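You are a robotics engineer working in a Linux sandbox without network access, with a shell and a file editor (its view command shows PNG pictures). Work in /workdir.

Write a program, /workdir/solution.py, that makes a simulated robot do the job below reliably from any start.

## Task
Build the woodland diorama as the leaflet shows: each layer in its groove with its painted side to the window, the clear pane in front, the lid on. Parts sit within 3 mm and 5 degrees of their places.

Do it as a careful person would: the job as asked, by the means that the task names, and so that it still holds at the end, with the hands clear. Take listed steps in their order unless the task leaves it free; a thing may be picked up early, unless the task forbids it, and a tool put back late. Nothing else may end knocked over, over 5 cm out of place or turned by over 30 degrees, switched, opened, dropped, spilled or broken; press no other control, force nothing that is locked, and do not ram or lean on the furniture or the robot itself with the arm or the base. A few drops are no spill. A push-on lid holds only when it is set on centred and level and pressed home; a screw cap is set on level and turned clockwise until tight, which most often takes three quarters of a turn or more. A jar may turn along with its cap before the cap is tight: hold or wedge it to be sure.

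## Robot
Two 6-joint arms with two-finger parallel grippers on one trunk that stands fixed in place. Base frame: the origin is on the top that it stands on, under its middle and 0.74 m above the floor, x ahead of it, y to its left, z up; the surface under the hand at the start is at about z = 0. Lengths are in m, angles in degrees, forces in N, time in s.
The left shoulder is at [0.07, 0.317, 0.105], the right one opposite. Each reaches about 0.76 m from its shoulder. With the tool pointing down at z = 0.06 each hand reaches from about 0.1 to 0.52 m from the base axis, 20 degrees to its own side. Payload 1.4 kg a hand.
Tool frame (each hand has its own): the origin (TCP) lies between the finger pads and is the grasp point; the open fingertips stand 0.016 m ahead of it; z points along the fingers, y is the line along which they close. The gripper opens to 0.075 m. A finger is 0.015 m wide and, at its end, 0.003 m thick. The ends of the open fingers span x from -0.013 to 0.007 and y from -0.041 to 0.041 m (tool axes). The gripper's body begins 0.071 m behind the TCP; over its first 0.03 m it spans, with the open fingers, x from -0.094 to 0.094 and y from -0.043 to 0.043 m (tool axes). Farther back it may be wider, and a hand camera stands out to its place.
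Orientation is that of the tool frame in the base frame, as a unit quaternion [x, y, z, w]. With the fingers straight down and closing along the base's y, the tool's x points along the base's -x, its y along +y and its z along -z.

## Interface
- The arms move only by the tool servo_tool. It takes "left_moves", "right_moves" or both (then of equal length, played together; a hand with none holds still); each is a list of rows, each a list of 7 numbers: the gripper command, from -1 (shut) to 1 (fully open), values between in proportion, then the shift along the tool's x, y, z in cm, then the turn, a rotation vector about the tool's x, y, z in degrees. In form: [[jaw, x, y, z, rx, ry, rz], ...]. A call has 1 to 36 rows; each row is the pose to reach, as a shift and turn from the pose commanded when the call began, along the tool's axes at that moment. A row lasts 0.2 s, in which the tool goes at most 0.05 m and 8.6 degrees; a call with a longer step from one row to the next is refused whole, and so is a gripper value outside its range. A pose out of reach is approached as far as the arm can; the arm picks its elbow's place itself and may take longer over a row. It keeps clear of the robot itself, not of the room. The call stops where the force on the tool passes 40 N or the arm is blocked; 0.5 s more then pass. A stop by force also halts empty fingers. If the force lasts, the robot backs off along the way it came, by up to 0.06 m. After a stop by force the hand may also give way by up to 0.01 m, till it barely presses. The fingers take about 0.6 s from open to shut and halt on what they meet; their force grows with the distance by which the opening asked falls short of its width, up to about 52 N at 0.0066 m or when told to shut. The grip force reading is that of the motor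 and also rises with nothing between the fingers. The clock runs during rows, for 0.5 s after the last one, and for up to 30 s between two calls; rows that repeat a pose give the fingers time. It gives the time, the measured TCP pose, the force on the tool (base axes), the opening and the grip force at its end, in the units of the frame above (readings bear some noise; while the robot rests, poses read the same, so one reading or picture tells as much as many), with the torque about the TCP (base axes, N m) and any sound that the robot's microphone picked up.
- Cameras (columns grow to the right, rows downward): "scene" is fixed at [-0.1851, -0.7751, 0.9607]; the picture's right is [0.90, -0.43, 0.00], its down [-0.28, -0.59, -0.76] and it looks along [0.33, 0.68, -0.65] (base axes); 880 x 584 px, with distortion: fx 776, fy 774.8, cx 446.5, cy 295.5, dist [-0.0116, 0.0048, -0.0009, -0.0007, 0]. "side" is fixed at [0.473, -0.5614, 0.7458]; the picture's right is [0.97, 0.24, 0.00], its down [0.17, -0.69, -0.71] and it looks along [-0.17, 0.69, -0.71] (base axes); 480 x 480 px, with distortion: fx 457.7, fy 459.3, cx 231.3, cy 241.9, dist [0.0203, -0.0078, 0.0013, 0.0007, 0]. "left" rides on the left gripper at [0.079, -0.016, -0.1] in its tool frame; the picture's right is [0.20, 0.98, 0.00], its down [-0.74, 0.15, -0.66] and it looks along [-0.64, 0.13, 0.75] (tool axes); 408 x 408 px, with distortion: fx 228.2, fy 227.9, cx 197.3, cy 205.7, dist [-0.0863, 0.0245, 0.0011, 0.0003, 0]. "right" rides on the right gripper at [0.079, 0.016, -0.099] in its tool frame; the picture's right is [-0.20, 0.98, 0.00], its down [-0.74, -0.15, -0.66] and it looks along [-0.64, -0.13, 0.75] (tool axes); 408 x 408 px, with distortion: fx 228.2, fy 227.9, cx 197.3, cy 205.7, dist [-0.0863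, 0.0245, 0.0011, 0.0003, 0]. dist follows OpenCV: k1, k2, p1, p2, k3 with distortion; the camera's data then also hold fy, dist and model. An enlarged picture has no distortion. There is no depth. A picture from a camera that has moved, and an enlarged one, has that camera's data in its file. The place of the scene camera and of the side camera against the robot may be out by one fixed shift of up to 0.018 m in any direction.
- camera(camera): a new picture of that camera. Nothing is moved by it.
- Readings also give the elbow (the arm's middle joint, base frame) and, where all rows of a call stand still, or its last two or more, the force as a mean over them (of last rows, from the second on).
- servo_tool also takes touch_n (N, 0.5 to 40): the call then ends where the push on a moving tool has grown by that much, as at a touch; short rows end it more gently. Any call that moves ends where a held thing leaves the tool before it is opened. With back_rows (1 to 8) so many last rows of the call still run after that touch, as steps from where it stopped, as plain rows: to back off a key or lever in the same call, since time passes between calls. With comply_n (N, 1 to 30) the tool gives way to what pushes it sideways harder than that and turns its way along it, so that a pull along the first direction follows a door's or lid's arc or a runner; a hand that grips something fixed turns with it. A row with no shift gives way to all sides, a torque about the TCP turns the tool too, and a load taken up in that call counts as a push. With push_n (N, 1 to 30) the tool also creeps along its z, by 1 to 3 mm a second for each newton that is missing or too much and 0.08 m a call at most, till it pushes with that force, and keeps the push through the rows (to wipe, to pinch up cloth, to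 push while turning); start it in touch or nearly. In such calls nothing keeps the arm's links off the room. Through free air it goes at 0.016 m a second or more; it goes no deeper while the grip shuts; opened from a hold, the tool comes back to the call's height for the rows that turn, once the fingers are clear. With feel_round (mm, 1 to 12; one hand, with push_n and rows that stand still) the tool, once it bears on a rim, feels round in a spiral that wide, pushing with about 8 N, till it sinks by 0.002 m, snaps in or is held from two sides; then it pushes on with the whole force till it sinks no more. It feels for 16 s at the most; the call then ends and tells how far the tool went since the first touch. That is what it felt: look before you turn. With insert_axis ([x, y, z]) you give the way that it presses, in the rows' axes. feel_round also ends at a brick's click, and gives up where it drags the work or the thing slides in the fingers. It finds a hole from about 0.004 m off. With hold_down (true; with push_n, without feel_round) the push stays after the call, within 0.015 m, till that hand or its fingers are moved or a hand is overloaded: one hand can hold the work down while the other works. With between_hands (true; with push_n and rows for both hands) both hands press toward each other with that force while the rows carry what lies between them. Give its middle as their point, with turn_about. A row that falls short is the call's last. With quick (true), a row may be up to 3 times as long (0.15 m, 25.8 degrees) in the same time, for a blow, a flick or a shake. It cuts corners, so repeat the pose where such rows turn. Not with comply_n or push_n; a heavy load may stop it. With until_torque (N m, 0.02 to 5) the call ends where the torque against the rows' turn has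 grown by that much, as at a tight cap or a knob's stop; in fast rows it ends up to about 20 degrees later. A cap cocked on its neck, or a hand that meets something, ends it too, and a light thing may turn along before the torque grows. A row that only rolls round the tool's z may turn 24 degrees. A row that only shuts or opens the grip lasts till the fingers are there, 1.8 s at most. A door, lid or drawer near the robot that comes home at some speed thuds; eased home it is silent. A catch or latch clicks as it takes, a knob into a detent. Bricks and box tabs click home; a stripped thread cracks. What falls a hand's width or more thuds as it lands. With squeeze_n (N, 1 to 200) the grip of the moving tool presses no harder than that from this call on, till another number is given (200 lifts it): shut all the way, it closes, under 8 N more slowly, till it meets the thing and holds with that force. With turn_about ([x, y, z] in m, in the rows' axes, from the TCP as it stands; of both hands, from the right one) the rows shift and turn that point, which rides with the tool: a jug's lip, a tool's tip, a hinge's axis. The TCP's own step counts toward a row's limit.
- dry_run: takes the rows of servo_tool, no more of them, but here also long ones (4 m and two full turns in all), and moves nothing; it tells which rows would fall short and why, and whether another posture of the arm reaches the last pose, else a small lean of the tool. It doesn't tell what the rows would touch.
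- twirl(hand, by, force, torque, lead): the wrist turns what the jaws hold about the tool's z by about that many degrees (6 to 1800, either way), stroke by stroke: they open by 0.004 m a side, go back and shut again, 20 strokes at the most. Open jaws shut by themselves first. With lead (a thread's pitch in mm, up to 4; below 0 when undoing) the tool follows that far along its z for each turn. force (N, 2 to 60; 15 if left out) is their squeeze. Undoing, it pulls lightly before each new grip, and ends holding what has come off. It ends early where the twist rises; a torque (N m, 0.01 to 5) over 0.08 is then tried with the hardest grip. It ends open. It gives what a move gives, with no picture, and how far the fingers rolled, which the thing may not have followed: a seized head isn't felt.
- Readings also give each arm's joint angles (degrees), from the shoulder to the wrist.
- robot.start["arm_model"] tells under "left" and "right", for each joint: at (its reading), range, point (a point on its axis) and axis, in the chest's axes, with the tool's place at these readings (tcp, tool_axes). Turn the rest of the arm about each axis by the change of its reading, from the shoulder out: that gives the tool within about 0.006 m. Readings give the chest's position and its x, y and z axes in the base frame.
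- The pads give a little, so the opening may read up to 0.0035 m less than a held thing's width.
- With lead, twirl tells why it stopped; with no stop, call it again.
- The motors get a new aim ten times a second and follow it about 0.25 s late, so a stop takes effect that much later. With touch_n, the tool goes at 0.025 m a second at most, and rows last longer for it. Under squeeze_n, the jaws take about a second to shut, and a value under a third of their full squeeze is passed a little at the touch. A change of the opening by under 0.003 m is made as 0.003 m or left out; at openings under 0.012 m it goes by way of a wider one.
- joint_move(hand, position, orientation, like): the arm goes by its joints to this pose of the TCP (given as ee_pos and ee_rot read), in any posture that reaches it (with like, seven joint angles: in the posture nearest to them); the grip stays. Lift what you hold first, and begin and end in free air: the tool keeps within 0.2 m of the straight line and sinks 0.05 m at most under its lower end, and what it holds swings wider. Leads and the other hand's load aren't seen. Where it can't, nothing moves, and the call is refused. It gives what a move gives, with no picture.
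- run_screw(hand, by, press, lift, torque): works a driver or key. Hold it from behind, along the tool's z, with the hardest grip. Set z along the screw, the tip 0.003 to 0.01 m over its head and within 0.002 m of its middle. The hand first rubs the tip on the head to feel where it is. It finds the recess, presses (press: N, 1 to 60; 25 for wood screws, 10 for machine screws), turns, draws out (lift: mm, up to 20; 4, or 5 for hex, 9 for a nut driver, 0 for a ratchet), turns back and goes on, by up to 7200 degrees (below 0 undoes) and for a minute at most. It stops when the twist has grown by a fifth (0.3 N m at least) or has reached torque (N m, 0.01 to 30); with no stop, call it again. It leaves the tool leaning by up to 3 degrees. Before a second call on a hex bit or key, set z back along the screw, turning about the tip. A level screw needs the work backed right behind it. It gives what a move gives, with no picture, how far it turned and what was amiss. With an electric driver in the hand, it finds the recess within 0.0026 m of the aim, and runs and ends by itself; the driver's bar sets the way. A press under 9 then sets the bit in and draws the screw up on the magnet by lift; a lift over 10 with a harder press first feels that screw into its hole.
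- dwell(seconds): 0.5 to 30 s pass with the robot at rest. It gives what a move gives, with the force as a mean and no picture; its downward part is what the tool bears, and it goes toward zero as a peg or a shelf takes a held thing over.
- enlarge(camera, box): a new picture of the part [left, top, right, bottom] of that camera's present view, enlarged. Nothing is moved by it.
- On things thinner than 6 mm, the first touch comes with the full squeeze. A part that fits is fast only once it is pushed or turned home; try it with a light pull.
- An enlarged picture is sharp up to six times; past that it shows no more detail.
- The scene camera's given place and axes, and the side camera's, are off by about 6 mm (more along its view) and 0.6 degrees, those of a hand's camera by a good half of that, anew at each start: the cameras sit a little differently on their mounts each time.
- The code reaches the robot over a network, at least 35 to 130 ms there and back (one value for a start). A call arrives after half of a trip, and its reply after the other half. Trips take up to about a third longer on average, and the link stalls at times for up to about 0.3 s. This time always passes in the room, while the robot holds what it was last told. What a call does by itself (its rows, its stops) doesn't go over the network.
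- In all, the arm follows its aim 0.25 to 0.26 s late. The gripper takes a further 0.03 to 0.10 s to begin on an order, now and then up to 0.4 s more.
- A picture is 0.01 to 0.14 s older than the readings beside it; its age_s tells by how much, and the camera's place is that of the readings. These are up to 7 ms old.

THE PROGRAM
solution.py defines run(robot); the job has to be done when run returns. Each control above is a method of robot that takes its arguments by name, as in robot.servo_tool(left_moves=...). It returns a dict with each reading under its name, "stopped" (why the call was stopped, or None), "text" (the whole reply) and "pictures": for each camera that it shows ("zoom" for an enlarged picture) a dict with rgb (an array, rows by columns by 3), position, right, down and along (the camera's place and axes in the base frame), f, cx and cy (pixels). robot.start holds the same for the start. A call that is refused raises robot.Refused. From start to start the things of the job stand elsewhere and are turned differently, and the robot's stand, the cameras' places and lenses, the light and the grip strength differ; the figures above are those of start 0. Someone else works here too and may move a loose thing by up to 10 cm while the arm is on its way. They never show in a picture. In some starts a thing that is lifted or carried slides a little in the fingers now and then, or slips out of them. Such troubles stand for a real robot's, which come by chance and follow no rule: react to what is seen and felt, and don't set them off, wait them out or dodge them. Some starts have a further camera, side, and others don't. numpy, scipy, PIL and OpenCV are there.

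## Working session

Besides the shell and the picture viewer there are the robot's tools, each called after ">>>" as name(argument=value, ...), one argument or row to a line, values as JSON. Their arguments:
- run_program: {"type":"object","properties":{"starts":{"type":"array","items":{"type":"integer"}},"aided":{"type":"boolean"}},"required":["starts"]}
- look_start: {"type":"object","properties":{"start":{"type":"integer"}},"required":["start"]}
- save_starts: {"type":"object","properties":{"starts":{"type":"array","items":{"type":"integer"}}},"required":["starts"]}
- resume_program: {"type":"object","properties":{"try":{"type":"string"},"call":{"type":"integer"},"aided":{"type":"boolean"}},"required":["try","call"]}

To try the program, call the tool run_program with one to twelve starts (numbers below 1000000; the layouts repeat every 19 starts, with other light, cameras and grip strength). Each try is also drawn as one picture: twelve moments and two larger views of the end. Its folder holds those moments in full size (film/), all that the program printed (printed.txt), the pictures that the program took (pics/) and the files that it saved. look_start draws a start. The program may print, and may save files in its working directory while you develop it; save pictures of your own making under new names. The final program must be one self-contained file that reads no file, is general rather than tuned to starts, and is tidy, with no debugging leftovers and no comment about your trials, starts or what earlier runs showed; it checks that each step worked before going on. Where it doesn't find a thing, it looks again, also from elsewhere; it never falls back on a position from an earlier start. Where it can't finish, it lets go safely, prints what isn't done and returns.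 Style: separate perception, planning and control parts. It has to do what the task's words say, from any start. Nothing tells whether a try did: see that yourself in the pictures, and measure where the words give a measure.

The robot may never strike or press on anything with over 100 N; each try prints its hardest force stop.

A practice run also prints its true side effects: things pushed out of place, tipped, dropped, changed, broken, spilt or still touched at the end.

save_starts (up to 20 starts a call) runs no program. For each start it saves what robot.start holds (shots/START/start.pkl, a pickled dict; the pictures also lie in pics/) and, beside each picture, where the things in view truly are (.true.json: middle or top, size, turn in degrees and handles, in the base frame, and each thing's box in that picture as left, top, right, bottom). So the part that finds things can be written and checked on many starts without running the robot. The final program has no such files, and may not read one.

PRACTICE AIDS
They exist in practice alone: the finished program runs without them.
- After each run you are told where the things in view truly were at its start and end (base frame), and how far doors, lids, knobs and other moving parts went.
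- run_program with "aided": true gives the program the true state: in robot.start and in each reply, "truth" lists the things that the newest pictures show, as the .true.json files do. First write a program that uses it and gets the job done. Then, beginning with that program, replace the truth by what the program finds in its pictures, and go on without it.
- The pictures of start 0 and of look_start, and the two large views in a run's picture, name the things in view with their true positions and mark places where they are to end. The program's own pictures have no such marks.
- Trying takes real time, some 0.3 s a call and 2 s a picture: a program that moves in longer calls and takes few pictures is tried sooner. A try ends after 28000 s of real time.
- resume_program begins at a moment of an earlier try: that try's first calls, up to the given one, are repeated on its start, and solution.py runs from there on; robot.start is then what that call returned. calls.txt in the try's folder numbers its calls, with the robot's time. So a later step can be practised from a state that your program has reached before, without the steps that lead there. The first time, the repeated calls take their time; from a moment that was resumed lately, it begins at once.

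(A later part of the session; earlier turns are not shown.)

```bash
cd /workdir && cat src/l_job.py src/j_scout.py
```

```text
# ======================================================================
# Control: the job, step by step
# ======================================================================

ATTEMPTS, MOST_REGRIPS = 12, 4


def persist(name, step, recover):
    """Try a step on a thing until it works, recovering from each setback."""
    for attempt in range(ATTEMPTS):
        try:
            if attempt:
                recover(name)
            return step(name)
        except Trouble as trouble:
            print(f"Setback: {trouble}.")
    raise Hopeless(f"the {name} could not be put in place")


class Job:
    def __init__(self, robot):
        self.world = World(robot.start)
        self.eyes, self.arms = Eyes(robot, self.world), Arms(robot, self.world)
        self.scout = Scout(self.world, self.eyes, self.arms)
        self.hands = Hands(self.world, self.scout, self.arms)
        self.done = []

    def check_seated(self, name):
        watcher = max(HANDS, key=lambda hand: self.eyes.marks_in_view(hand, name))
        self.scout.confirm(["case", name], watcher, 2)
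        if self.world.off_seat(name)[:, 2].max() > 0.0028:
            raise Trouble(f"the {name} is not home")
        self.world.put(name, "case", SEATS[name], SEATED)

    def take_stock(self, name):
        """After some trouble, find out anew where things are."""
        world, scout, hand = self.world, self.scout, self.world.holder(name)
        if hand and self.arms.empty(hand):
            world.put(name, None, shift(z=-0.03) @ world.pose(name), ROUGHLY)
        parent = world.things[name].parent
        if parent in HANDS:
            if name != "case":
                scout.locate("case")
            world.doubt_grip(name)
            if not self.eyes.look([name], scout.cameras(hand), 2)[0]:
                scout.find_in_fingers(name, hand)
            return
        if parent in SLOTS:
            scout.locate(parent)
            scout.locate("case")
            near = hands_by_nearness(world.middle(name))[0]
            scout.point_camera(near, name, 0.5)
            if self.eyes.look([parent, name], scout.cameras(near))[1]:
                return
        scout.find_fallen(name)
        if name in SEATS and np.less(gap(world.relative(name, "case"), SEATS[name]), (0.005, 4)).all():
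            world.put(name, "case", SEATS[name], LET_GO)
        elif name in LAYERS and (stand := slotted_stand(world, name)):
            world.put(name, stand, world.relative(name, stand), IN_SLOT)

    def retrieve(self, name):
        """Pick a fallen layer up, or make room for that."""
        for support in layers_touching(self.world, name):
            self.scout.inspect_slide(support)
        rescue = plan_rescue(self.world, name)
        if not rescue.opening:
            return self.hands.shove(rescue)
        self.hands.pick_up(rescue, LIGHT_SQUEEZE)
        self.scout.find_in_fingers(name, rescue.hand)

    def install(self, name):
        """Take a part from wherever it is now to its seat."""
        world, hands = self.world, self.hands
        for _ in range(2 * MOST_REGRIPS + 2):
            self.scout.inspect_case()
            parent = world.things[name].parent
            if parent == "case":
                return self.check_seated(name)
            if parent not in HANDS:
                step = hands.pick if parent or name == "lid" else self.retrieve
            elif seating_track(world, parent, name, world.relative(parent, name)) is None:
                step = hands.set_down if name == "lid" else hands.hand_over
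            else:
                step = hands.seat
            step(name)
        raise Trouble(f"no grip has taken the {name} to its place")

    def stand_up(self, name):
        """Get the case upright, with its window toward the robot."""
        for _ in range(MOST_REGRIPS):
            if not self.world.holder(name):
                self.scout.inspect_case()
                if faces_robot(self.world.pose(name)):
                    return
                self.hands.pick_up(plan_case_lift(self.world), FULL_SQUEEZE)
            self.scout.watch(name, OTHER[self.world.holder(name)], wanted=3)
            self.hands.set_down(name)
            self.scout.find_fallen(name)
        raise Trouble("no grip has stood the case up")

    def build(self):
        self.scout.survey()
        persist("case", self.stand_up, self.take_stock)
        for name in SEATS:
            persist(name, self.install, self.take_stock)
            self.done.append(name)

    def finish(self):
        """Lay down whatever is still held, and take the hands clear."""
        for name in filter(self.world.holder, list(self.world.things)):
            with suppress(Trouble):
                self.hands.set_down(name)
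        for hand in HANDS:
            with suppress(Trouble):
                self.arms.park(hand)


def run(robot):
    job = Job(robot)
    try:
        job.build()
    except (Trouble, Hopeless) as reason:
        print(f"Gave up: {reason}. Not in place: " + ", ".join(name for name in SEATS if name not in job.done) + ".")
    job.finish()


# ======================================================================
# Control: taking the cameras to where they can see things
# ======================================================================

FAINTEST_FIND = 0.03


def hands_by_nearness(point):
    return HANDS if point[1] > 0 else HANDS[::-1]


class Scout:
    def __init__(self, world, eyes, arms):
        self.world, self.eyes, self.arms, self.fallen = world, eyes, arms, set()

    def cameras(self, first):
        return [first, OTHER[first], *self.eyes.fixed]

    def survey(self):
        """Find everything, learn how the arms are bent, and tell the layers apart."""
        world, eyes = self.world, self.eyes
        for camera in eyes.fixed:
            eyes.take_in(world.cameras[camera])
        for hand in HANDS:
            above = solve_joints(hand, shift(z=0.025) @ world.pose(hand))
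            self.arms.follow({hand: [above, raised(above[0])]}, BRISK)
        self.overview()
        self.find_the_rest()
        glimpses = [glimpse for hand in HANDS for glimpse in self.calibrate(hand)]
        for camera, name in product(eyes.fixed, SLOTS):
            if eyes.marks_in_view(camera, name) > 4 * FEWEST_MARKS:
                view = eyes.close_up(camera, [name] + world.riders(name))
                if eyes.measure(view, name):
                    glimpses.append(eyes.glimpse(view))
        eyes.name_layers(glimpses)

    def overview(self):
        for camera in self.eyes.fixed:
            self.eyes.take_in(self.eyes.whole(camera))

    def scan(self, hand, patch, way):
        """Search a patch of the room with a hand's camera, from about some direction."""
        with suppress(NoWay):
            self.arms.travel(hand, viewpoint(self.world, hand, patch, lambda ways: 2 * ways @ way))
        self.eyes.take_in(self.eyes.whole(hand))

    def find_the_rest(self):
        """Let the hands' cameras search for what the fixed ones have not shown."""
        world = self.world
        for y, hand in product((0.2, 0.45, 0.0), HANDS):
            if world.missing:
                self.scan(hand, corners((0.2, 0.45), both(0.1), (0, 0.1)) + (0, SIDE[hand] * y, 0), UP)
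        if world.missing == {"case"}:
            world.put("case", None, between_stands(world), ON_TABLE)
            self.find_fallen("case")
        if world.missing:
            raise Trouble("not found: " + ", ".join(world.missing))
        for hand in HANDS:
            if "leaflet" not in world.things:
                self.scan(hand, corners((0.5, 0.65), both(0.25), (0, 0.25)) + (0, world.middle("case")[1], 0), (-0.8, 0, 0.6))

    def calibrate(self, hand):
        """Show a hand's camera the case and a stand, anew if they do not agree on how the arm is bent. Gives its glimpses."""
        world, eyes = self.world, self.eyes
        for attempt, slant in enumerate((0.8, 0.4, 1.1)):
            if attempt:
                self.arms.park(hand)
                world.forget_bend(hand)
                self.overview()
            glimpses, agreed = [], True
            for name in "case", max(SLOTS, key=lambda stand: SIDE[hand] * world.pose(stand)[1, 3]):
                self.point_camera(hand, name, slant)
                view = eyes.whole(hand)
                agreed &= name not in eyes.take_in(view, name)
                glimpses.append(eyes.glimpse(view))
            if agreed:
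                break
        return glimpses

    def point_camera(self, hand, name, slant=0.8):
        """Look at a thing from its front and from above. A hand that holds something only gets out of the way."""
        world = self.world
        if world.riders(hand):
            return self.arms.park(hand)
        wanted = unit(UP - slant * world.pose(name)[:3, 1])
        points = np.concatenate([world.outline(part) for part in [name] + world.riders(name)])
        with suppress(NoWay):
            self.arms.travel(hand, viewpoint(world, hand, points, lambda ways: 3 * ways @ wanted))

    def post_watcher(self, hand, name, tool, postures=()):
        """Put the other hand out of the way, where its camera will see the part go into the case."""
        world = self.world
        entry = world.pose("case") @ SEATS[name] @ shift(z=handling_of(name).seating[-3][0])
        points = np.r_[apply(entry, MODELS[name].bounds), world.outline("case")[1::2]]
        track, front = seating_track(world, hand, name, tool), -entry[:3, 1]
        postures = [*postures, *(() if track is None else solve_joints(hand, track[[-1, 0, -3]]))]
        self.arms.travel(OTHER[hand], viewpoint(world, OTHER[hand], points,
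                                                lambda ways: 3 * (ways @ front).clip(None, 0.65), postures))

    def confirm(self, names, first_camera, wanted=1):
        for name, seen in zip(names, self.eyes.look(names, self.cameras(first_camera), wanted)):
            if not seen:
                raise Trouble(f"the {name} is not where it was expected")

    def watch(self, name, first_camera, beside=(), wanted=2):
        """Measure a held part, which may have slid in the fingers, and the things beside it."""
        self.world.doubt_grip(name)
        self.confirm([*beside, name], first_camera, wanted)

    def views_of(self, name):
        """Pictures from the cameras as they stand, then from elsewhere."""
        eyes, hands = self.eyes, hands_by_nearness(self.world.middle(name))
        yield from map(eyes.whole, [*eyes.fixed, *hands])
        for slant, hand in product((0.8, 0.1), hands):
            self.point_camera(hand, name, slant)
            yield from map(eyes.whole, [hand, *eyes.fixed])

    def in_place(self, name):
        """Whether the case or a stand is about where it was; None if no camera can tell."""
        self.world.doubt(name, NUDGED)
        cameras = self.cameras(hands_by_nearness(self.world.middle(name))[0])
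        return self.eyes.look([name], cameras, fewest_marks=5 * FEWEST_MARKS)[0]

    def locate(self, name):
        """Make sure where the case or a stand is, and search for it if it was moved."""
        if not self.in_place(name):
            self.find_standing(name)
        self.world.missing.discard(name)

    def find_standing(self, name):
        self.world.missing.add(name)
        if not any(self.eyes.search(view, name) for view in self.views_of(name)):
            raise Trouble(f"the {name} is not to be found")

    def inspect_case(self):
        """Whenever the case has been found anew, make sure of its front and of its grooves."""
        world = self.world
        if "case" not in world.inspected:
            for hand in sorted(HANDS, key=lambda hand: not world.riders(hand)):
                self.point_camera(hand, "case")
            self.eyes.tell_lookalikes_apart("case", CASE_LOOKALIKES, ON_TABLE / 8 if upright(world.pose("case")) else ROUGHLY)
            world.inspected.add("case")

    def inspect_slide(self, name):
        """Find out how far a layer has been pushed along its length."""
        self.eyes.tell_lookalikes_apart(name, SLIDES, IN_SLOT if self.world.things[name].parent else ROUGHLY)

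    def inspect_way_up(self, name):
        """Make sure which way up a painted layer is held, if it has ever fallen."""
        if name in self.fallen and name not in EITHER_WAY_ROUND:
            self.eyes.tell_lookalikes_apart(name, WAYS_UP, PINCHED)

    def find_in_fingers(self, name, hand):
        """Show a held part to the other hand's camera, and find out how it hangs."""
        world, eyes, arms, other = self.world, self.eyes, self.arms, OTHER[hand]
        arms.park(other)
        arms.travel(hand, showing_posture(world, hand, name))
        glimpses, face = [], world.pose(name)[:3, 1]
        for slant in 0.9, 0.6:
            with suppress(NoWay):
                arms.travel(other, viewpoint(world, other, world.outline(name),
                                             lambda ways: -6 * np.abs(np.abs(ways @ face) - slant)))
            glimpses += [eyes.glimpse(eyes.enlarged(camera, world.middle(name) + corners(*[both(0.08)] * 3)))
                         for camera in self.cameras(other)[:1 if glimpses else None]]
        found = find_part(name, glimpses, InFingers(world.pose(name), apply(world.pose(hand), PINCH * UP)))[0]
        world.put(name, hand, inverse(world.pose(hand)) @ found, ROUGHLY)
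        self.confirm([name], other, 3)

    def look_round(self, site, reach, earlier):
        """Glimpses of a place from directions that differ from each other and from those of earlier glimpses."""
        world, eyes, glimpses = self.world, self.eyes, []
        patch = np.r_[site + corners(*[(-reach, 0, reach)] * 2, [0]), site + corners(both(0.05), both(0.05), [0.07])]
        near, far = hands_by_nearness(site)
        for step, hand in enumerate([near, far if abs(site[1]) < 0.3 else near]):
            used = unit([seen.camera_pose(view.camera)[:3, 3] - site for view, seen in earlier + glimpses
                         if view.camera in HANDS] + [-UP])
            with suppress(NoWay):
                self.arms.travel(hand, viewpoint(
                    world, hand, patch, lambda ways: 6 * ways[:, 2].clip(None, 0.8) - 8 * (ways @ used.T).max(1).clip(0.7),
                    distance=0.17 + 1.5 * reach))
            for camera in [hand, *eyes.fixed][:None if step else 1]:
                view = eyes.enlarged(camera, site + 1.3 * (patch - site))
                eyes.take_in(view)
                glimpses.append(eyes.glimpse(view))
        return glimpses

    def search_site(self, name, site):
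        """Look at a site from afar, then closely at whatever seems to be the part. Gives its pose, or None."""
        glimpses, aim = self.look_round(site, 0.18, []), np.full(3, np.inf)
        for _ in range(4):
            found, score = find_part(name, glimpses, OnGround(FALLEN_MODELS[name], self.world.bodies(name), site))
            middle = apply(found, FALLEN_MODELS[name].middle)
            if np.linalg.norm(middle - aim) < 0.04:
                return found if score > FAINTEST_FIND else None
            glimpses, aim = glimpses[:4] + glimpses[4:][-4:] + self.look_round(middle, 0.08, glimpses), middle
        return None

    def adopt(self, name, found):
        """Take a pose that was found as a thing's own. Gives whether the thing's edges bear it out."""
        world = self.world
        if name in EITHER_WAY_ROUND and found[:3, 0] @ world.pose("case")[:3, 0] < 0:
            found = found @ turn("z", 180)
        if name == "case" and upright(found):
            world.put(name, None, on_table(*found[:2, 3], heading(found)), ON_TABLE / 3)
        else:
            world.put(name, None, found, ROUGHLY)
        return self.eyes.look([name], self.cameras(hands_by_nearness(world.middle(name))[0]), 2)[0]

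    def find_fallen(self, name):
        """Search for a part round the place where it was last, then over the rest of the table."""
        world, site = self.world, self.world.middle(name) * (1, 1, 0)
        for hand in hands_by_nearness(site):
            self.arms.park(hand)
            self.arms.open_to(hand, 0.0)
        others = sorted(corners((0.1, 0.35), (-0.45, -0.15, 0.15, 0.45), [0]), key=lambda other: np.linalg.norm(other - site))
        for place in site, site, *others, site:
            with world.lacking(name):
                found = self.search_site(name, place)
            if found is not None and self.adopt(name, found):
                return self.fallen.add(name)
        raise Hopeless(f"the {name} has fallen out of sight")
```

```bash
cd /workdir && wc runs/041_start270/debug.txt; head -c 9000 runs/041_start270/debug.txt
```

```text
 1203 15320 91078 runs/041_start270/debug.txt
survey [] t=0.0 real=1 call=0
    fit#0 scene case 0.27 n491 c0.50/215 [-13.5 -16.1 -10.2  -0.2   0.2   3.3]
    fit#1 scene case 0.25 n313 c0.50/234 [-54.8  83.9 -54.2   1.5   0.3  -2.8]
    fit#2 scene case 0.31 n419 c0.33/248 [-97.2 -55.9 -10.   -0.2   0.9   1.1]
    fit#3 scene case 0.25 n557 c0.35/279 [ 15.8 117.5 -22.5   0.8  -0.4  -3.4]
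    fit#4 scene rack 0.25 n650 c0.33/803 [-6.9  4.8 -4.8  0.2  0.  -2.2]
    fit#5 scene rack 0.50 n707 c0.32/511 [15.7 -4.9 -8.6 -0.2  0.2 -4.4]
    fit#6 scene rack 0.28 n713 c0.34/1134 [ 15.3  76.2 -41.    1.4  -0.4   6.2]
    fit#7 scene rack 0.20 n197 c0.19/269 [92.9 56.6 -7.3  0.5 -0.5 -2.1]
    fit#8 scene board 0.33 n360 c0.55/486 [  3.4  75.4 -72.9   1.8   0.    5.9]
    fit#9 scene board 0.60 n334 c0.40/527 [ -6.7   7.1 -15.    0.   -0.3   2.9]
    fit#10 scene board 0.33 n1170 c0.24/852 [ 6.7  5.5  6.  -0.2 -0.2  1.4]
    fit#11 scene board 0.31 n504 c0.35/571 [ 29.3  43.5 -25.6   0.8  -0.3  -4.2]
    fit#12 scene leaflet 0.75 n223 c0.87/259 [-67.6 -19.  -16.8  -0.9   0.1  10.6]
    fit#13 scene leaflet 0.75 n225 c0.86/261 [ -2.   -3.3 -21.2  -1.1   0.2   0.7]
    fit#14 scene leaflet 0.76 n223 c0.86/267 [ 68.2  -0.8 -24.7  -1.3   0.   10.8]
    fit#15 scene leaflet 0.72 n223 c0.86/258 [-115.7  -52.1   -1.4   -0.8   -0.1   19.9]
    fit#16 scene leaflet 0.76 n224 c0.84/267 [ 68.2  -0.7 -24.8  -1.3   0.   10.8]
    fit#17 side leaflet 0.78 n270 c0.88/239 [ 31.7 -24.1  12.8  -3.1   0.1  -1.4]
    fit#18 side case 0.31 n510 c0.62/269 [-9.6 54.6  0.5  0.   0.  -0.5]
    fit#19 side case 0.32 n501 c0.67/269 [ 13.9 -66.4   0.5  -0.1   0.1   6.5]
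    fit#20 side case 0.31 n470 c0.61/280 [31.6 18.3  0.7  0.  -0.1 -0.2]
    fit#21 side case 0.16 n403 c0.53/230 [-7.6 45.1 -2.3  0.1  0.   3.1]
    fit#22 side rack 0.10 n574 c0.14/1255 [-11.2  19.2   0.3   0.    0.    1.9]
    fit#23 side rack 0.09 n565 c0.14/1281 [-17.6 -12.4  -1.5  -0.1   0.   -8.1]
    fit#24 side rack 0.09 n568 c0.13/1340 [-29.    3.6  -2.3   0.    0.1  -1.3]
    fit#25 side rack 0.23 n349 c0.11/1769 [-74.7 -48.8  -6.4  -0.2   0.2   1.9]
    fit#26 side board 0.31 n677 c0.35/621 [  4.3 -16.6   0.5   0.    0.    3.4]
    fit#27 side board 0.45 n618 c0.55/489 [-9.  -6.9 -9.6 -0.1  0.1 -5.5]
    fit#28 side board 0.24 n1029 c0.32/794 [-0.7  2.3  0.7  0.   0.1  8.3]
    fit#29 side board 0.38 n294 c0.59/310 [-37.3 -12.   -2.8   0.    0.1 -10.5]
      call1 left rows11 lag [-0.1 -0.2  0.2 -0.7  0.3  0.3] strain 2.1 F [1.6, -0.3, 1.7] w 0.0749 
      call2 right rows15 lag [ 0.1 -0.3 -0.  -0.6  0.3  0.7] strain 3.7 F [-0.8, 0.5, -0.8] w 0.0749 
    fit#30 scene leaflet 0.76 n232 c0.87/245 [-1.2  0.4 -1.1 -0.2  0.1  0.1]
    fit#31 scene case 0.16 n305 c0.46/235 [30.2 27.2 -0.4  0.1  0.  -2. ]
    fit#32 scene case 0.12 n602 c0.34/284 [ 25.9 -26.2  -0.6   0.    0.    6.6]
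    fit#33 scene case 0.09 n521 c0.34/237 [-22.5  64.   -0.2   0.    0.1   0.8]
    fit#34 scene case 0.27 n314 c0.44/186 [-18.    2.1  -0.1   0.    0.    8.2]
    fit#35 scene rack 0.11 n309 c0.13/593 [-42.1 -61.8  -0.3   0.    0.    0.7]
    fit#36 scene rack 0.29 n900 c0.31/1296 [ -4.1 -14.    0.2  -0.1   0.    3.7]
    fit#37 scene rack 0.24 n298 c0.13/565 [ -6.7 -24.5  -1.5  -0.1   0.    2.2]
    fit#38 scene rack 0.11 n497 c0.11/1150 [ 37.8 -60.6  -2.3  -0.1  -0.1  -5.4]
    fit#39 scene board 0.68 n454 c0.59/635 [ 0.8 -4.2  2.5  0.5 -0.2  3.4]
    fit#40 scene board 0.13 n644 c0.17/570 [ 18.3 -36.8   1.1   0.   -0.1  -3.3]
    fit#41 scene board 0.13 n636 c0.14/604 [-19.9  29.5  -1.1   0.    0.1   1.4]
    fit#42 scene board 0.17 n411 c0.11/306 [47.1 95.3  1.2  0.1  0.  -2.6]
    fit#43 scene board 0.68 n453 c0.56/634 [ 0.8 -4.3  2.4  0.5 -0.2  3.4]
    fit#44 side board 0.26 n825 c0.53/597 [ 6.6 -4.3  6.   0.  -0.2 -0.1]
    fit#45 side leaflet 0.79 n270 c0.86/249 [ 1.9 -0.8  1.  -0.2 -0.1  0. ]
    fit#46 side case 0.33 n513 c0.60/264 [-54.5  43.7  -0.6   0.    0.    1.8]
    fit#47 side case 0.33 n498 c0.54/269 [ 53.4 -21.2  -1.5   0.   -0.1  -0.7]
    fit#48 side case 0.34 n490 c0.62/272 [ 4.1 41.  -0.6  0.   0.   3.1]
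    fit#49 side case 0.11 n582 c0.35/281 [ 21.4 -30.6  -0.9   0.    0.    3.5]
    fit#50 side rack 0.12 n363 c0.14/1755 [-38.6   2.1   0.4   0.    0.   -3.3]
    fit#51 side rack 0.28 n555 c0.15/1739 [-98.2  13.6   0.4   0.    0.1  -3.6]
    fit#52 side rack 0.06 n584 c0.15/1305 [16.  -4.8  1.   0.   0.   2.9]
    fit#53 side rack 0.06 n559 c0.12/1437 [16.8  0.4 -0.7  0.   0.   1.6]
    fit#54 side board 0.27 n559 c0.34/614 [-16.8  27.4   0.2   0.    0.    5.1]
    fit#55 side board 0.53 n776 c0.62/613 [-4.3  3.7 -5.4  0.   0.1  4. ]
    fit#56 side board 0.08 n411 c0.16/751 [-44.    8.    0.    0.    0.   -3.3]
    fit#57 side board 0.10 n446 c0.14/721 [ 32.3 -56.7  -3.   -0.1   0.    3.8]
    fit#58 side board 0.53 n782 c0.62/625 [-4.3  3.7 -5.4  0.   0.1  4. ]
      call5 left rows14 lag [ 0.  -0.1  0.   0.6 -0.6 -0.6] strain 2.9 F [-0.1, -0.9, 0.0] w 0.0749 
    fit#59 left board 0.57 n28 c0.23/8 [-13.4  64.4  28.4   4.4  -0.1   2.6]
    fit#60 left leaflet 0.65 n166 c0.67/265 [  2.7 -11.1 -27.   -1.8   0.7  -0.8]
    fit#61 left case 0.50 n81 c0.74/141 [-50.5 -15.7   0.   -0.1   0.  -15.8]
    fit#62 left case 0.39 n219 c0.88/178 [-29.3  31.3  -0.1  -0.1   0.    0.1]
    fit#63 left case 0.38 n233 c0.82/205 [101.4  19.1   0.5   0.    0.1  -2.4]
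    fit#64 left case 0.48 n82 c0.77/88 [  3.2 -22.3  -0.3   0.1  -0.1  -3.7]
    fit#65 left rack 0.43 n802 c0.20/1275 [-1.   0.8  8.   0.9 -0.1 -4.1]
    fit#66 left rack 0.59 n577 c0.69/1318 [  3.  -13.3  10.2  -1.2   0.2  -3.9]
    fit#67 left rack 0.48 n447 c0.68/1467 [ -9.1 -14.8   8.   -1.    0.2   6.1]
    fit#68 left rack 0.44 n584 c0.56/996 [ 4.6 -4.1  3.1 -0.2  0.1  5.8]
    fit#69 left rack 0.59 n577 c0.70/1327 [  3.  -13.2  10.1  -1.1   0.2  -4. ]
      call7 right rows16 lag [ 0.2 -0.  -0.1 -0.3  0.7  0.6] strain 3.2 F [0.9, -2.0, 0.8] w 0.0749 
    fit#70 right rack 0.42 n42 c0.21/50 [-11.4 -34.7   6.8  -6.5   1.8   0.1]
    fit#71 right board 0.44 n152 c0.59/99 [ 36.2 -34.6  13.3  -2.4  -4.7  -1.9]
    fit#72 right leaflet 0.63 n146 c0.69/246 [ -9.6 -68.  -24.1  -4.9   1.3  -0.8]
    fit#73 right case 0.30 n257 c0.74/187 [-67.2  -0.9   0.    0.    0.   -0.1]
    fit#74 right case 0.19 n495 c0.69/219 [-42.1  32.2   0.    0.    0.   -1. ]
    fit#75 right case 0.20 n273 c0.77/207 [ 2.7 46.9 -0.2  0.1  0.  -4.6]
    fit#76 right case 0.36 n68 c0.75/146 [-18.1 -22.7  -0.1  -0.1   0.    0.5]
    fit#77 right board 0.40 n269 c0.64/258 [ 23.5 -11.5   1.1  -0.1   0.4  -0.2]
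    fit#78 right board 0.40 n305 c0.66/310 [-56.2  16.9   2.1  -0.4   0.1   9.6]
    fit#79 right board 0.34 n183 c0.42/299 [-73.9  22.6   0.    0.    0.1   0. ]
    fit#80 right board 0.32 n172 c0.74/148 [ 8.5 -0.1 -2.9  0.4 -0.3  0. ]
      call9 left rows13 lag [ 0.   0.1  0.  -0.5  0.3  0.4] strain 2.1 F [0.4, -0.5, 1.5] w 0.0749 
    fit#81 left rack 0.00 n0 c-1.00/0 [0. 0. 0. 0. 0. 0.]
    fit#82 left board 0.00 n0 c-1.00/0 [0. 0. 0. 0. 0. 0.]
    fit#83 left leaflet 0.00 n0 c-1.00/0 [0. 0. 0. 0. 0. 0.]
    fit#84 left case 0.07 n465 c0.58/250 [-27.6  -8.9   0.6   0.    0.3   2.8]
    fit#85 left case 0.07 n609 c0.58/256 [-1.  -5.2 -0.3  0.   0.1  1.7]
    fit#86 left case 0.06 n595 c0.55/270 [ 1.1 17.9 -0.2  0.2 -0.1  0.9]
    fit#87 left case 0.08 n412 c0.59/244 [-28.1  11.2   0.7   0.    0.1  -0.5]
      call11 right rows19 lag [ 0.2  0.1 -0.1  0.2  0.6  0.5] strain 2.5 F [-0.9, -1.8, 0.9] w 0.0749 
    fit#88 right rack 0.00 n0 c-1.00/0 [0. 0. 0. 0. 0. 0.]
    fit#89 right board 0.41 n597 c0.46/547 [ 3.3  4.5 -9.  -0.6 -0.9 -1. ]
    fit#90 right leaflet 0.60 n50 c0.92/50 [ 20.8 -18.5 -17.8  -0.5  -1.2  -0.3]
    fit#91 right case 0.41 n301 c0.39/143 [-36.5   7.3   0.2   0.1  -0.4  -5.8]
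    fit#92 right case 0.22 n403 c0.33/250 [69.3 36.  -0.9  0.1  0.   4. ]
    fit#93 right case 0.32 n120 c0.49/73 [-12.3  -5.    2.3   0.1   0.    0.6]
    fit#94 right case 0.35 n72 c0.44/114 [12.   5.1  2.3 -0.1  0.   0.8]
    fit#95 right board 0.76 n544 c0.73/466 [-2.  -5.3 -1.2 -0.3  0.   2.8]
    fit#96 right board 0.50 n585 c0.53/641 [ 5.9  5.2 -2.1  0.2  0.1  2.7]
    fit#97 right board 0.34 n471 c0.39/531 [ 9.3  9.1 -1.   0.   0.   2.2]
    fit#98 right board 0.38 n619 c0.52/636 [ 2.   7.5 -1.2 -0.1  0.   2.9]
    fit#99 right board 0.76 n544 c0.75/455 [-2.  -5.3 -1.2 -0.3  0.   2.8]
      call13 left rows14 lag [-0.   0.2  0.   0.2 -0.6 -0.9] strain 1.9 F [-0.8, 1.2, -1.0] w 0.0749 
    fit#100 left rack 0.55 n1152 c0.49/1104 [ 0.7 -2.8  6.8  0.8 -0.4  0.2]
    fit#101 left board 0.78 n31 c0.93/14 [ 2.9 -7.3 11.9  0.2 -0.9 -0.5]
    fit#102 left leaflet 0.42 n84 c0.53/180 [-1.5 -0.9 -2.7 -0.1  0.2  0.1]
    fit#103 left case 0.35 n35 c0.48/28 [-64.6  -1.3   0.9  -0.1   0.1   4. ]
    fit#104 left case 0.46 n95 c0.80/95 [-23.6 -36.6  -1.8   0.    0.2  -1. ]
    fit#105 left case 0.55 n76 c0.93/86 [ 28.8 -17.   -0.5   0.   -0.1   9.2]
    fit#106 left case 0.28 n453 c0.69/212 [ -9.4 -33.7  -1.6   0.    0.2  -
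```

```bash
cd /workdir && cat src/g_eyes.py; cat dev/show.py; cat dev/common.py; sed -n 120,175p runs/041_start270/debug.txt | cut -c1-140
```

```text
# ======================================================================
# Perception: taking pictures and learning from them
# ======================================================================

GOOD_FIT, FEWEST_MARKS = 0.52, 25
STANDING = ("case", "rack", "board", "leaflet")


class Eyes:
    def __init__(self, robot, world):
        self.robot, self.world = robot, world
        self.fixed = [camera for camera in world.cameras if camera not in HANDS]
        for camera in self.fixed:
            world.cameras[camera] = View(camera, robot.start["pictures"][camera], self.colour_cast(camera))

    def colour_cast(self, camera):
        """The tint that a fixed camera gives to the robot's white arms."""
        view = self.world.cameras[camera]
        links = np.concatenate([self.world.robot_balls(hand) for hand in HANDS])
        pixels = view.pixels(apply(inverse(view.pose), links[links[:, 3] > 0.04, :3]))
        colours = sample(cv2.blur(view.smooth, (5, 5)), pixels[view.holds(pixels)])
        white = colours[(colours.max(1) < 250) & (colours.min(1) > np.maximum(110, 0.8 * colours.max(1)))]
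        return np.median(white / white.mean(1, keepdims=True), 0) if len(white) > 2 else 1.0

    def whole(self, camera):
        return View(camera, self.robot.camera(camera=camera)["pictures"][camera], self.world.cameras[camera].cast)

    def close_up(self, camera, names):
        return self.enlarged(camera, np.concatenate([apply(self.world.pose(name), MODELS[name].points) for name in names]))

    def enlarged(self, camera, points):
        view = self.world.cameras[camera]
        pixels = view.pixels(apply(inverse(self.world.camera_pose(camera)), points))
        pixels = pixels[view.holds(pixels)] if view.holds(pixels).any() else np.array([(0, 0), view.size])
        low, high = pixels.min(0) - 14, pixels.max(0) + 14
        half = view.size / 2 * np.clip(((high - low) / view.size).max(), 1 / 5, 1)
        middle = np.clip((low + high) / 2, half, view.size - half)
        reply = self.robot.enlarge(camera=camera, box=np.r_[middle - half, middle + half].round().astype(int).tolist())
        return View(camera, reply["pictures"]["zoom"], view.cast)

    def marks_in_view(self, camera, name):
        sight = self.world.sight(self.world.cameras[camera], name)
        return 2 * len(sight.borders(self.world.in_camera(camera, name)(), every=2)[0])

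    def measure(self, view, name, fewest_marks=FEWEST_MARKS):
        """Learn from a view. True if the thing shows where expected, False if not, None if it is hidden."""
        fit = self.world.fit(view, name)
        if fit.count < fewest_marks:
            return None
        if fit.score > GOOD_FIT:
            self.world.learn(self.world.in_camera(view.camera, name), fit)
        return bool(fit.score > GOOD_FIT)

    def look(self, names, cameras, wanted=1, fewest_marks=FEWEST_MARKS):
        """Look with one camera after another until each thing was seen often enough.

        Gives for each thing whether it is where expected, or None if no camera could tell.
        """
        verdicts = {name: [] for name in names}
        for camera in cameras:
            lacking = [name for name in names if sum(verdicts[name]) < wanted]
            if any(self.marks_in_view(camera, name) >= fewest_marks for name in lacking):
                view = self.close_up(camera, names)
                for name in names:
                    verdict = self.measure(view, name, fewest_marks)
                    verdicts[name] += [] if verdict is None else [verdict]
        return [any(found) if found else None for found in verdicts.values()]

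    def search(self, view, name):
        """Search a whole picture for a thing that stands on the table, with what rides on it."""
        trial = self.world.fork()
        if name not in trial.things:
            trial.put(name, None, np.eye(4), ON_TABLE)
            for slot in UNKNOWN_LAYERS:
                if slot[0] == name:
                    trial.put(slot, name, UNKNOWN_LAYERS[slot], IN_SLOT)
            if name == "board":
                trial.put("lid", name, LID_ON_BOARD, ON_TABLE / 3)
        best, best_merit = None, 0.0
        yaws = np.arange(-110, -69, YAW_STEP) if name == "leaflet" else np.arange(0, 360, YAW_STEP)
        for place in likely_places(trial.sight(view, name), trial.camera_pose(view.camera), yaws):
            trial.put(name, None, place, ON_TABLE)
            fit = trial.fit(view, name, quick=True)
            if fit.count > 5 * FEWEST_MARKS and fit.score > GOOD_FIT + 0.12 * (name == "leaflet"):
                merit = trial.sight(view, name).merit(fit) + 0.1 * (place[0, 1] > 0)
                if merit > max(best_merit, 1.18):
                    best, best_merit = (place, fit), merit
        if best:
            trial.put(name, None, best[0], ON_TABLE)
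            fit = max(best[1], trial.fit(view, name), key=trial.sight(view, name).merit)
            trial.learn(trial.in_camera(view.camera, name), fit)
            trial.missing.discard(name)
            self.world.adopt(trial)
        return best is not None

    def tell_lookalikes_apart(self, name, changes, deviations):
        """Of some poses of a thing that look alike, believe the one that suits all cameras best."""
        world, parent, trials = self.world, self.world.things[name].parent, []
        points = apply(world.pose(name) @ np.array(changes), MODELS[name].points).reshape(-1, 3)
        views = [self.enlarged(camera, points) for camera in world.cameras
                 if self.marks_in_view(camera, name) > 2 * FEWEST_MARKS]
        for change in changes:
            trial, merit = world.fork(), 0.02 * np.allclose(change, np.eye(4))
            trial.put(name, parent, world.relative(name, parent) @ change, deviations)
            for view in views:
                fit = trial.fit(view, name)
                merit += trial.sight(view, name).merit(fit)
                if fit.score > GOOD_FIT:
                    trial.learn(trial.in_camera(view.camera, name), fit)
            trials.append((merit, trial))
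        world.adopt(max(trials, key=lambda pair: pair[0])[1])

    def take_in(self, view, first=None):
        """Measure the standing things that are known, and search the view for the others. Gives those that seemed moved."""
        known = sorted(set(STANDING) & set(self.world.things), key=lambda name: (name != first, STANDING.index(name)))
        moved = [name for name in known if self.measure(view, name, 2 * FEWEST_MARKS) is False and name != "leaflet"]
        for name in STANDING:
            if name in moved or name not in known:
                self.search(view, name)
        return moved

    def glimpse(self, view):
        """A glimpse is a view with the world as it was believed to be then."""
        return view, self.world.fork()

    def name_layers(self, glimpses):
        """Tell by their paint which layer stands in which slot and which way round, and whether the rack is a slot off."""
        readings = []
        for change in RACK_LOOKALIKES:
            evidence = sum(paint_evidence(view, world.fork().move("rack", change)) for view, world in glimpses) + (0.1, 0)
            order = linear_sum_assignment(evidence.max(2), maximize=True)
            readings.append((evidence[order], order[1], change))
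        evidence, order, change = max(readings, key=lambda reading: reading[0].max(1).sum())
        self.world.move("rack", change).doubt("rack", NUDGED)
        for slot, name, ways in zip(UNKNOWN_LAYERS, np.take(list(LAYERS), order).tolist(), evidence):
            stand, rest = self.world.things.pop(slot)
            self.world.put(name, stand, rest @ turn("z", 180 * ways.argmax() * (name not in EITHER_WAY_ROUND)), IN_SLOT)


def paint_evidence(view, world):
    """How much a view speaks for each layer, either way round, being the one in each slot."""
    evidence = np.zeros((len(UNKNOWN_LAYERS), len(LAYERS), 2))
    for row, slot in enumerate(UNKNOWN_LAYERS):
        sight, in_camera = world.sight(view, slot), world.in_camera(view.camera, slot)()
        for (column, name), way in product(enumerate(LAYERS), (0, 1)):
            sight.members = [(MODELS[name], turn("z", 180 * way))]
            match = sight.colour_match(in_camera)
            evidence[row, column, way] = (match - 0.3).sum() / (len(match) + 30)
    return evidence


def find_part(name, glimpses, prior):
    """The pose of a part that suits some glimpses best, and its score."""
    model = FALLEN_MODELS[name]
    probes = probes_of(model, glimpses[0][0])
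    return likeliest_pose(model, [Clues(world.sight(view, "rack"), world.camera_pose(view.camera), world.bodies(name), probes)
                                  for view, world in glimpses], prior)
# show.py run idx... : overlays of logged fits (suffix r = raw)
from common import *
L=loadlog(sys.argv[1]); ims=[]
for a in sys.argv[2:]:
    e=L['log'][int(a.rstrip('r'))]; w=restore(L,e['world']); v=logview(e['view'])
    ims.append(overlay(v,[],1) if a.endswith('r') else drawfit(w,v,e['name'],e['fit'][0]))
sheet(ims,min(3,len(ims)) if len(ims)!=4 else 2,size=400,labels=sys.argv[2:])
import sys,glob,json,pickle,os
def load_src(g,upto=None):
    for f in sorted(glob.glob('/workdir/src/*.py')):
        exec(compile(open(f).read(),f,'exec'),g)
        if upto and os.path.basename(f).startswith(upto): break
load_src(globals())
np.set_printoptions(precision=4,suppress=True,linewidth=170)
def truth(s):
    T={}
    for f in glob.glob(f'/workdir/shots/{s%19}/pics/*.true.json'):
        for t in json.load(open(f))['things']: T[t['name']]=t
    return T
def tpose(t): return on_table(t['centre'][0],t['centre'][1],t['yaw'])
def start(s): return pickle.load(open(f'/workdir/shots/{s}/start.pkl','rb'))
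def loadlog(run): return pickle.load(open(glob.glob(f'/workdir/runs/{run}*/log.pkl')[0],'rb'))
def sheet(ims,cols,out='/workdir/v/a.png',size=None,labels=None):
    ims=[np.ascontiguousarray(i) for i in ims]
    if size: ims=[cv2.resize(i,(int(i.shape[1]*size/i.shape[0]),size),interpolation=cv2.INTER_AREA if i.shape[0]>size else cv2.INTER_CUBIC) for i in ims]
    h=max(i.shape[0] for i in ims); w=max(i.shape[1] for i in ims); rows=-(-len(ims)//cols)
    S=np.zeros((rows*h,cols*w,3),np.uint8)
    for k,i in enumerate(ims):
        i=i.copy(); cv2.putText(i,str(labels[k] if labels else k),(4,16),0,0.55,(255,0,255),2)
        S[k//cols*h:k//cols*h+i.shape[0],k%cols*w:k%cols*w+i.shape[1]]=i
    cv2.imwrite(out,S[:,:,::-1])
def overlay(view,items,k=2):
    im=cv2.resize((255*(view.rgb/255.)**.8).astype(np.uint8),None,fx=k,fy=k,interpolation=cv2.INTER_CUBIC)
    for px,al,w in items:
        for p,a,c in zip(px,al,w):
            p=(p+.5)*k-.5
            if np.abs(p).max()>1e4: continue
            cv2.line(im,tuple(((p-2*a)*16).astype(int).tolist()),tuple(((p+2*a)*16).astype(int).tolist()),(0,255,0) if c>.5 else (255,0,0),1,cv2.LINE_AA,4)
    return im
def restore(L,snap):
    w=World(L['start']); w.mean=snap['mean'].copy(); w.cov=snap['cov'].astype(float); w.places=dict(snap['places']); w.things={k:Thing(*v) for k,v in snap['things'].items()}
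    w.motors=dict(snap['motors']); w.opening=dict(snap['opening']); w.missing=set(snap.get('missing',())); return w
def logview(d):
    p=d['pose']; return View(d['camera'],dict(rgb=cv2.imdecode(d['jpg'],1),right=p[:3,0],down=p[:3,1],along=p[:3,2],position=p[:3,3],f=d['focal'][0],fy=d['focal'][1],cx=d['centre'][0],cy=d['centre'][1],dist=d['dist']),d['cast'])
def drawfit(w,view,name,P,k=1):
    e=Edges(w.sight(view,name),P,np.diag(MODEL_ERROR**2))
    if e.count<8: return overlay(view,[],k)
    e.settle(np.zeros((1,6)),np.zeros(6),np.diag(MODEL_ERROR**-2.)*100)
    return overlay(view,[(e.pixels,e.along,e.sure)],k)
yaw_of=heading
    fit#110 right case 0.12 n293 c0.55/234 [-0.3 -2.9  0.4  0.   0.  -7.6]
    fit#111 right case 0.36 n184 c0.49/81 [18.5 26.2  0.8  0.1  0.   0.2]
    fit#112 right case 0.36 n162 c0.44/79 [-18.6 -28.9   0.8  -0.1   0.1   0.5]
    fit#113 right case 0.10 n333 c0.54/222 [ 1.   8.2  0.   0.   0.  -0.3]
find_fallen ['case'] t=83.2 real=235 call=16
      call17 right rows21 lag [-0.  -0.2  0.1 -0.5 -0.5 -0.3] strain 2.6 F [1.2, 0.2, 2.1] w 0.0749 
      call18 right rows2 lag [-0.1  0.  -0.2 -0.3 -0.3 -0.3] strain 2.7 F [-0.9, -0.1, -0.7] w 0.0 
      call19 left rows15 lag [-0.  -0.3  0.2 -0.9  0.5  0.5] strain 3.4 F [0.7, 0.7, -0.1] w 0.0749 
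      call20 left rows2 lag [ 0.1  0.  -0.2 -0.4  0.3  0.4] strain 2.9 F [-0.1, 0.0, -0.4] w 0.0 
search_site ['case'] t=96.7 real=243 call=20
      call21 right rows16 lag [ 0.2 -0.1  0.   0.5  0.4  0.7] strain 2.6 F [0.8, -0.7, 1.6] w 0.0 
    fit#114 right rack 0.74 n200 c0.84/340 [ 1.4  2.5 -3.7 -0.2 -0.2  0.2]
    fit#115 right board 0.49 n88 c0.42/52 [ 0.5 -0.8  0.   0.1  0.   0.2]
    fit#116 right leaflet 0.24 n42 c0.57/55 [ 2.2 -2.7 -3.2 -0.3  0.  -0.2]
    fit#117 right case 0.33 n310 c0.60/199 [47.9 18.1  0.  -0.1  0.  -0.6]
    fit#118 right case 0.30 n377 c0.63/223 [-5.  -7.2  0.1  0.1  0.   0.9]
    fit#119 right case 0.00 n0 c-1.00/0 [0. 0. 0. 0. 0. 0.]
    fit#120 right case 0.27 n583 c0.49/282 [22.4  4.8 -0.1  0.   0.  -0.1]
    fit#121 right board 0.29 n447 c0.56/652 [ 9.8 -0.7 -0.2 -0.1  0.  -4.5]
    fit#122 right board 0.36 n263 c0.73/313 [ 5.5  4.9 -0.2 -0.1  0.1 -1.9]
    fit#123 right board 0.37 n631 c0.60/598 [-62.4  -3.2  -0.3  -0.1   0.    1.3]
    fit#124 right board 0.26 n620 c0.38/551 [-7.5 14.9 -0.1  0.   0.  -4.3]
      call23 left rows19 lag [-0.1  0.   0.2  0.1 -0.6 -0.7] strain 1.6 F [-2.9, 0.7, -1.1] w 0.0 
    fit#125 left rack 0.72 n462 c0.85/533 [ 0.7  2.  -1.   2.4 -0.2  0.2]
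    fit#126 left board 0.74 n266 c0.89/232 [-4.9 -3.4 -0.1  0.  -0.1 -0.1]
    fit#127 left leaflet 0.29 n58 c0.84/90 [ 0.6 -1.2 -0.4  0.   0.1  0. ]
    fit#128 left case 0.31 n269 c0.68/171 [ 9.6 11.9  0.1  0.   0.   0.9]
    fit#129 left case 0.33 n367 c0.59/191 [  7.  -24.4  -0.2   0.    0.   -0.2]
    fit#130 left case 0.32 n400 c0.61/213 [-7.8 24.3 -0.3  0.   0.   0.1]
    fit#131 left case 0.35 n131 c0.51/107 [-13.3 -40.6  -0.3   0.    0.   -4.3]
    fit#132 scene rack 0.25 n204 c0.30/270 [-3.3  2.1 -0.4 -0.1  0.1 -0.1]
    fit#133 scene board 0.35 n412 c0.54/635 [ 1.5  2.3 -1.4  0.5 -0.1  0.4]
    fit#134 scene leaflet 0.49 n89 c0.78/193 [ 3.5 -4.6  2.8 -0.3 -0.1 -0.1]
    fit#135 scene case 0.29 n210 c0.83/178 [35.5 -3.6  0.2  0.   0.  -1.3]
    fit#136 scene case 0.28 n228 c0.84/188 [-35.4   3.6   0.1   0.    0.   -1.4]
    fit#137 scene case 0.25 n66 c0.68/127 [72.5  3.9  0.4  0.1  0.  -9.1]
    fit#138 scene case 0.30 n638 c0.59/279 [14.6 -2.8  1.  -0.1  0.   7.4]
    fit#139 scene rack 0.21 n823 c0.35/1059 [-10.4 -14.3  -1.3   0.1   0.    3.4]
    fit#140 scene rack 0.15 n685 c0.40/1260 [17.2 29.8  0.3  0.   0.  -3.6]
    fit#141 scene rack 0.00 n0 c-1.00/0 [0. 0. 0. 0. 0. 0.]
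    fit#142 scene rack 0.00 n0 c-1.00/0 [0. 0. 0. 0. 0. 0.]
    fit#143 scene board 0.72 n408 c0.68/631 [ 3.3 -1.2 -1.1  0.6 -0.3  3.7]
    fit#144 scene board 0.37 n252 c0.52/216 [-33.8   7.4  -0.7   0.1   0.3   8.9]
    fit#145 scene board 0.43 n140 c0.88/171 [17.   2.6 -1.6  0.2  0.  -1.8]
    fit#146 scene board 0.31 n144 c0.60/263 [12.  -2.8 -0.4  0.1  0.   1.1]
    fit#147 scene board 0.72 n408 c0.67/645 [ 3.3 -1.2 -1.   0.6 -0.3  3.7]
    fit#148 side rack 0.20 n894 c0.55/1072 [ 1.6 -1.8  1.3  0.   0.1  0.2]
    fit#149 side board 0.16 n810 c0.52/611 [ 3.5 -0.4  2.   0.1  0.   0.1]
    fit#150 side leaflet 0.74 n101 c0.77/107 [ 4.5 -0.6  2.2 -0.1 -0.1  0. ]
    fit#151 side case 0.27 n422 c0.69/237 [  6.4 -56.6   0.2   0.    0.    1.3]
    fit#152 side case 0.24 n450 c0.60/227 [-48.9  25.4  -0.3   0.    0.    0.5]
    fit#153 side case 0.31 n487 c0.58/236 [-28.6  55.8  -0.6   0.    0.    2.7]
    fit#154 side case 0.28 n535 c0.63/237 [ 31.6 -28.3   0.4   0.    0.   -1. ]
    fit#155 side rack 0.15 n855 c0.50/908 [40.6  9.   0.   0.   0.   2.5]
    fit#156 side rack 0.26 n1161 c0.25/1184 [-3.6 11.1 -0.6  0.   0.   3.8]
    fit#157 side rack 0.23 n1073 c0.14/1380 [ -2.6 -15.3  -0.4   0.    0.    8.4]
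```

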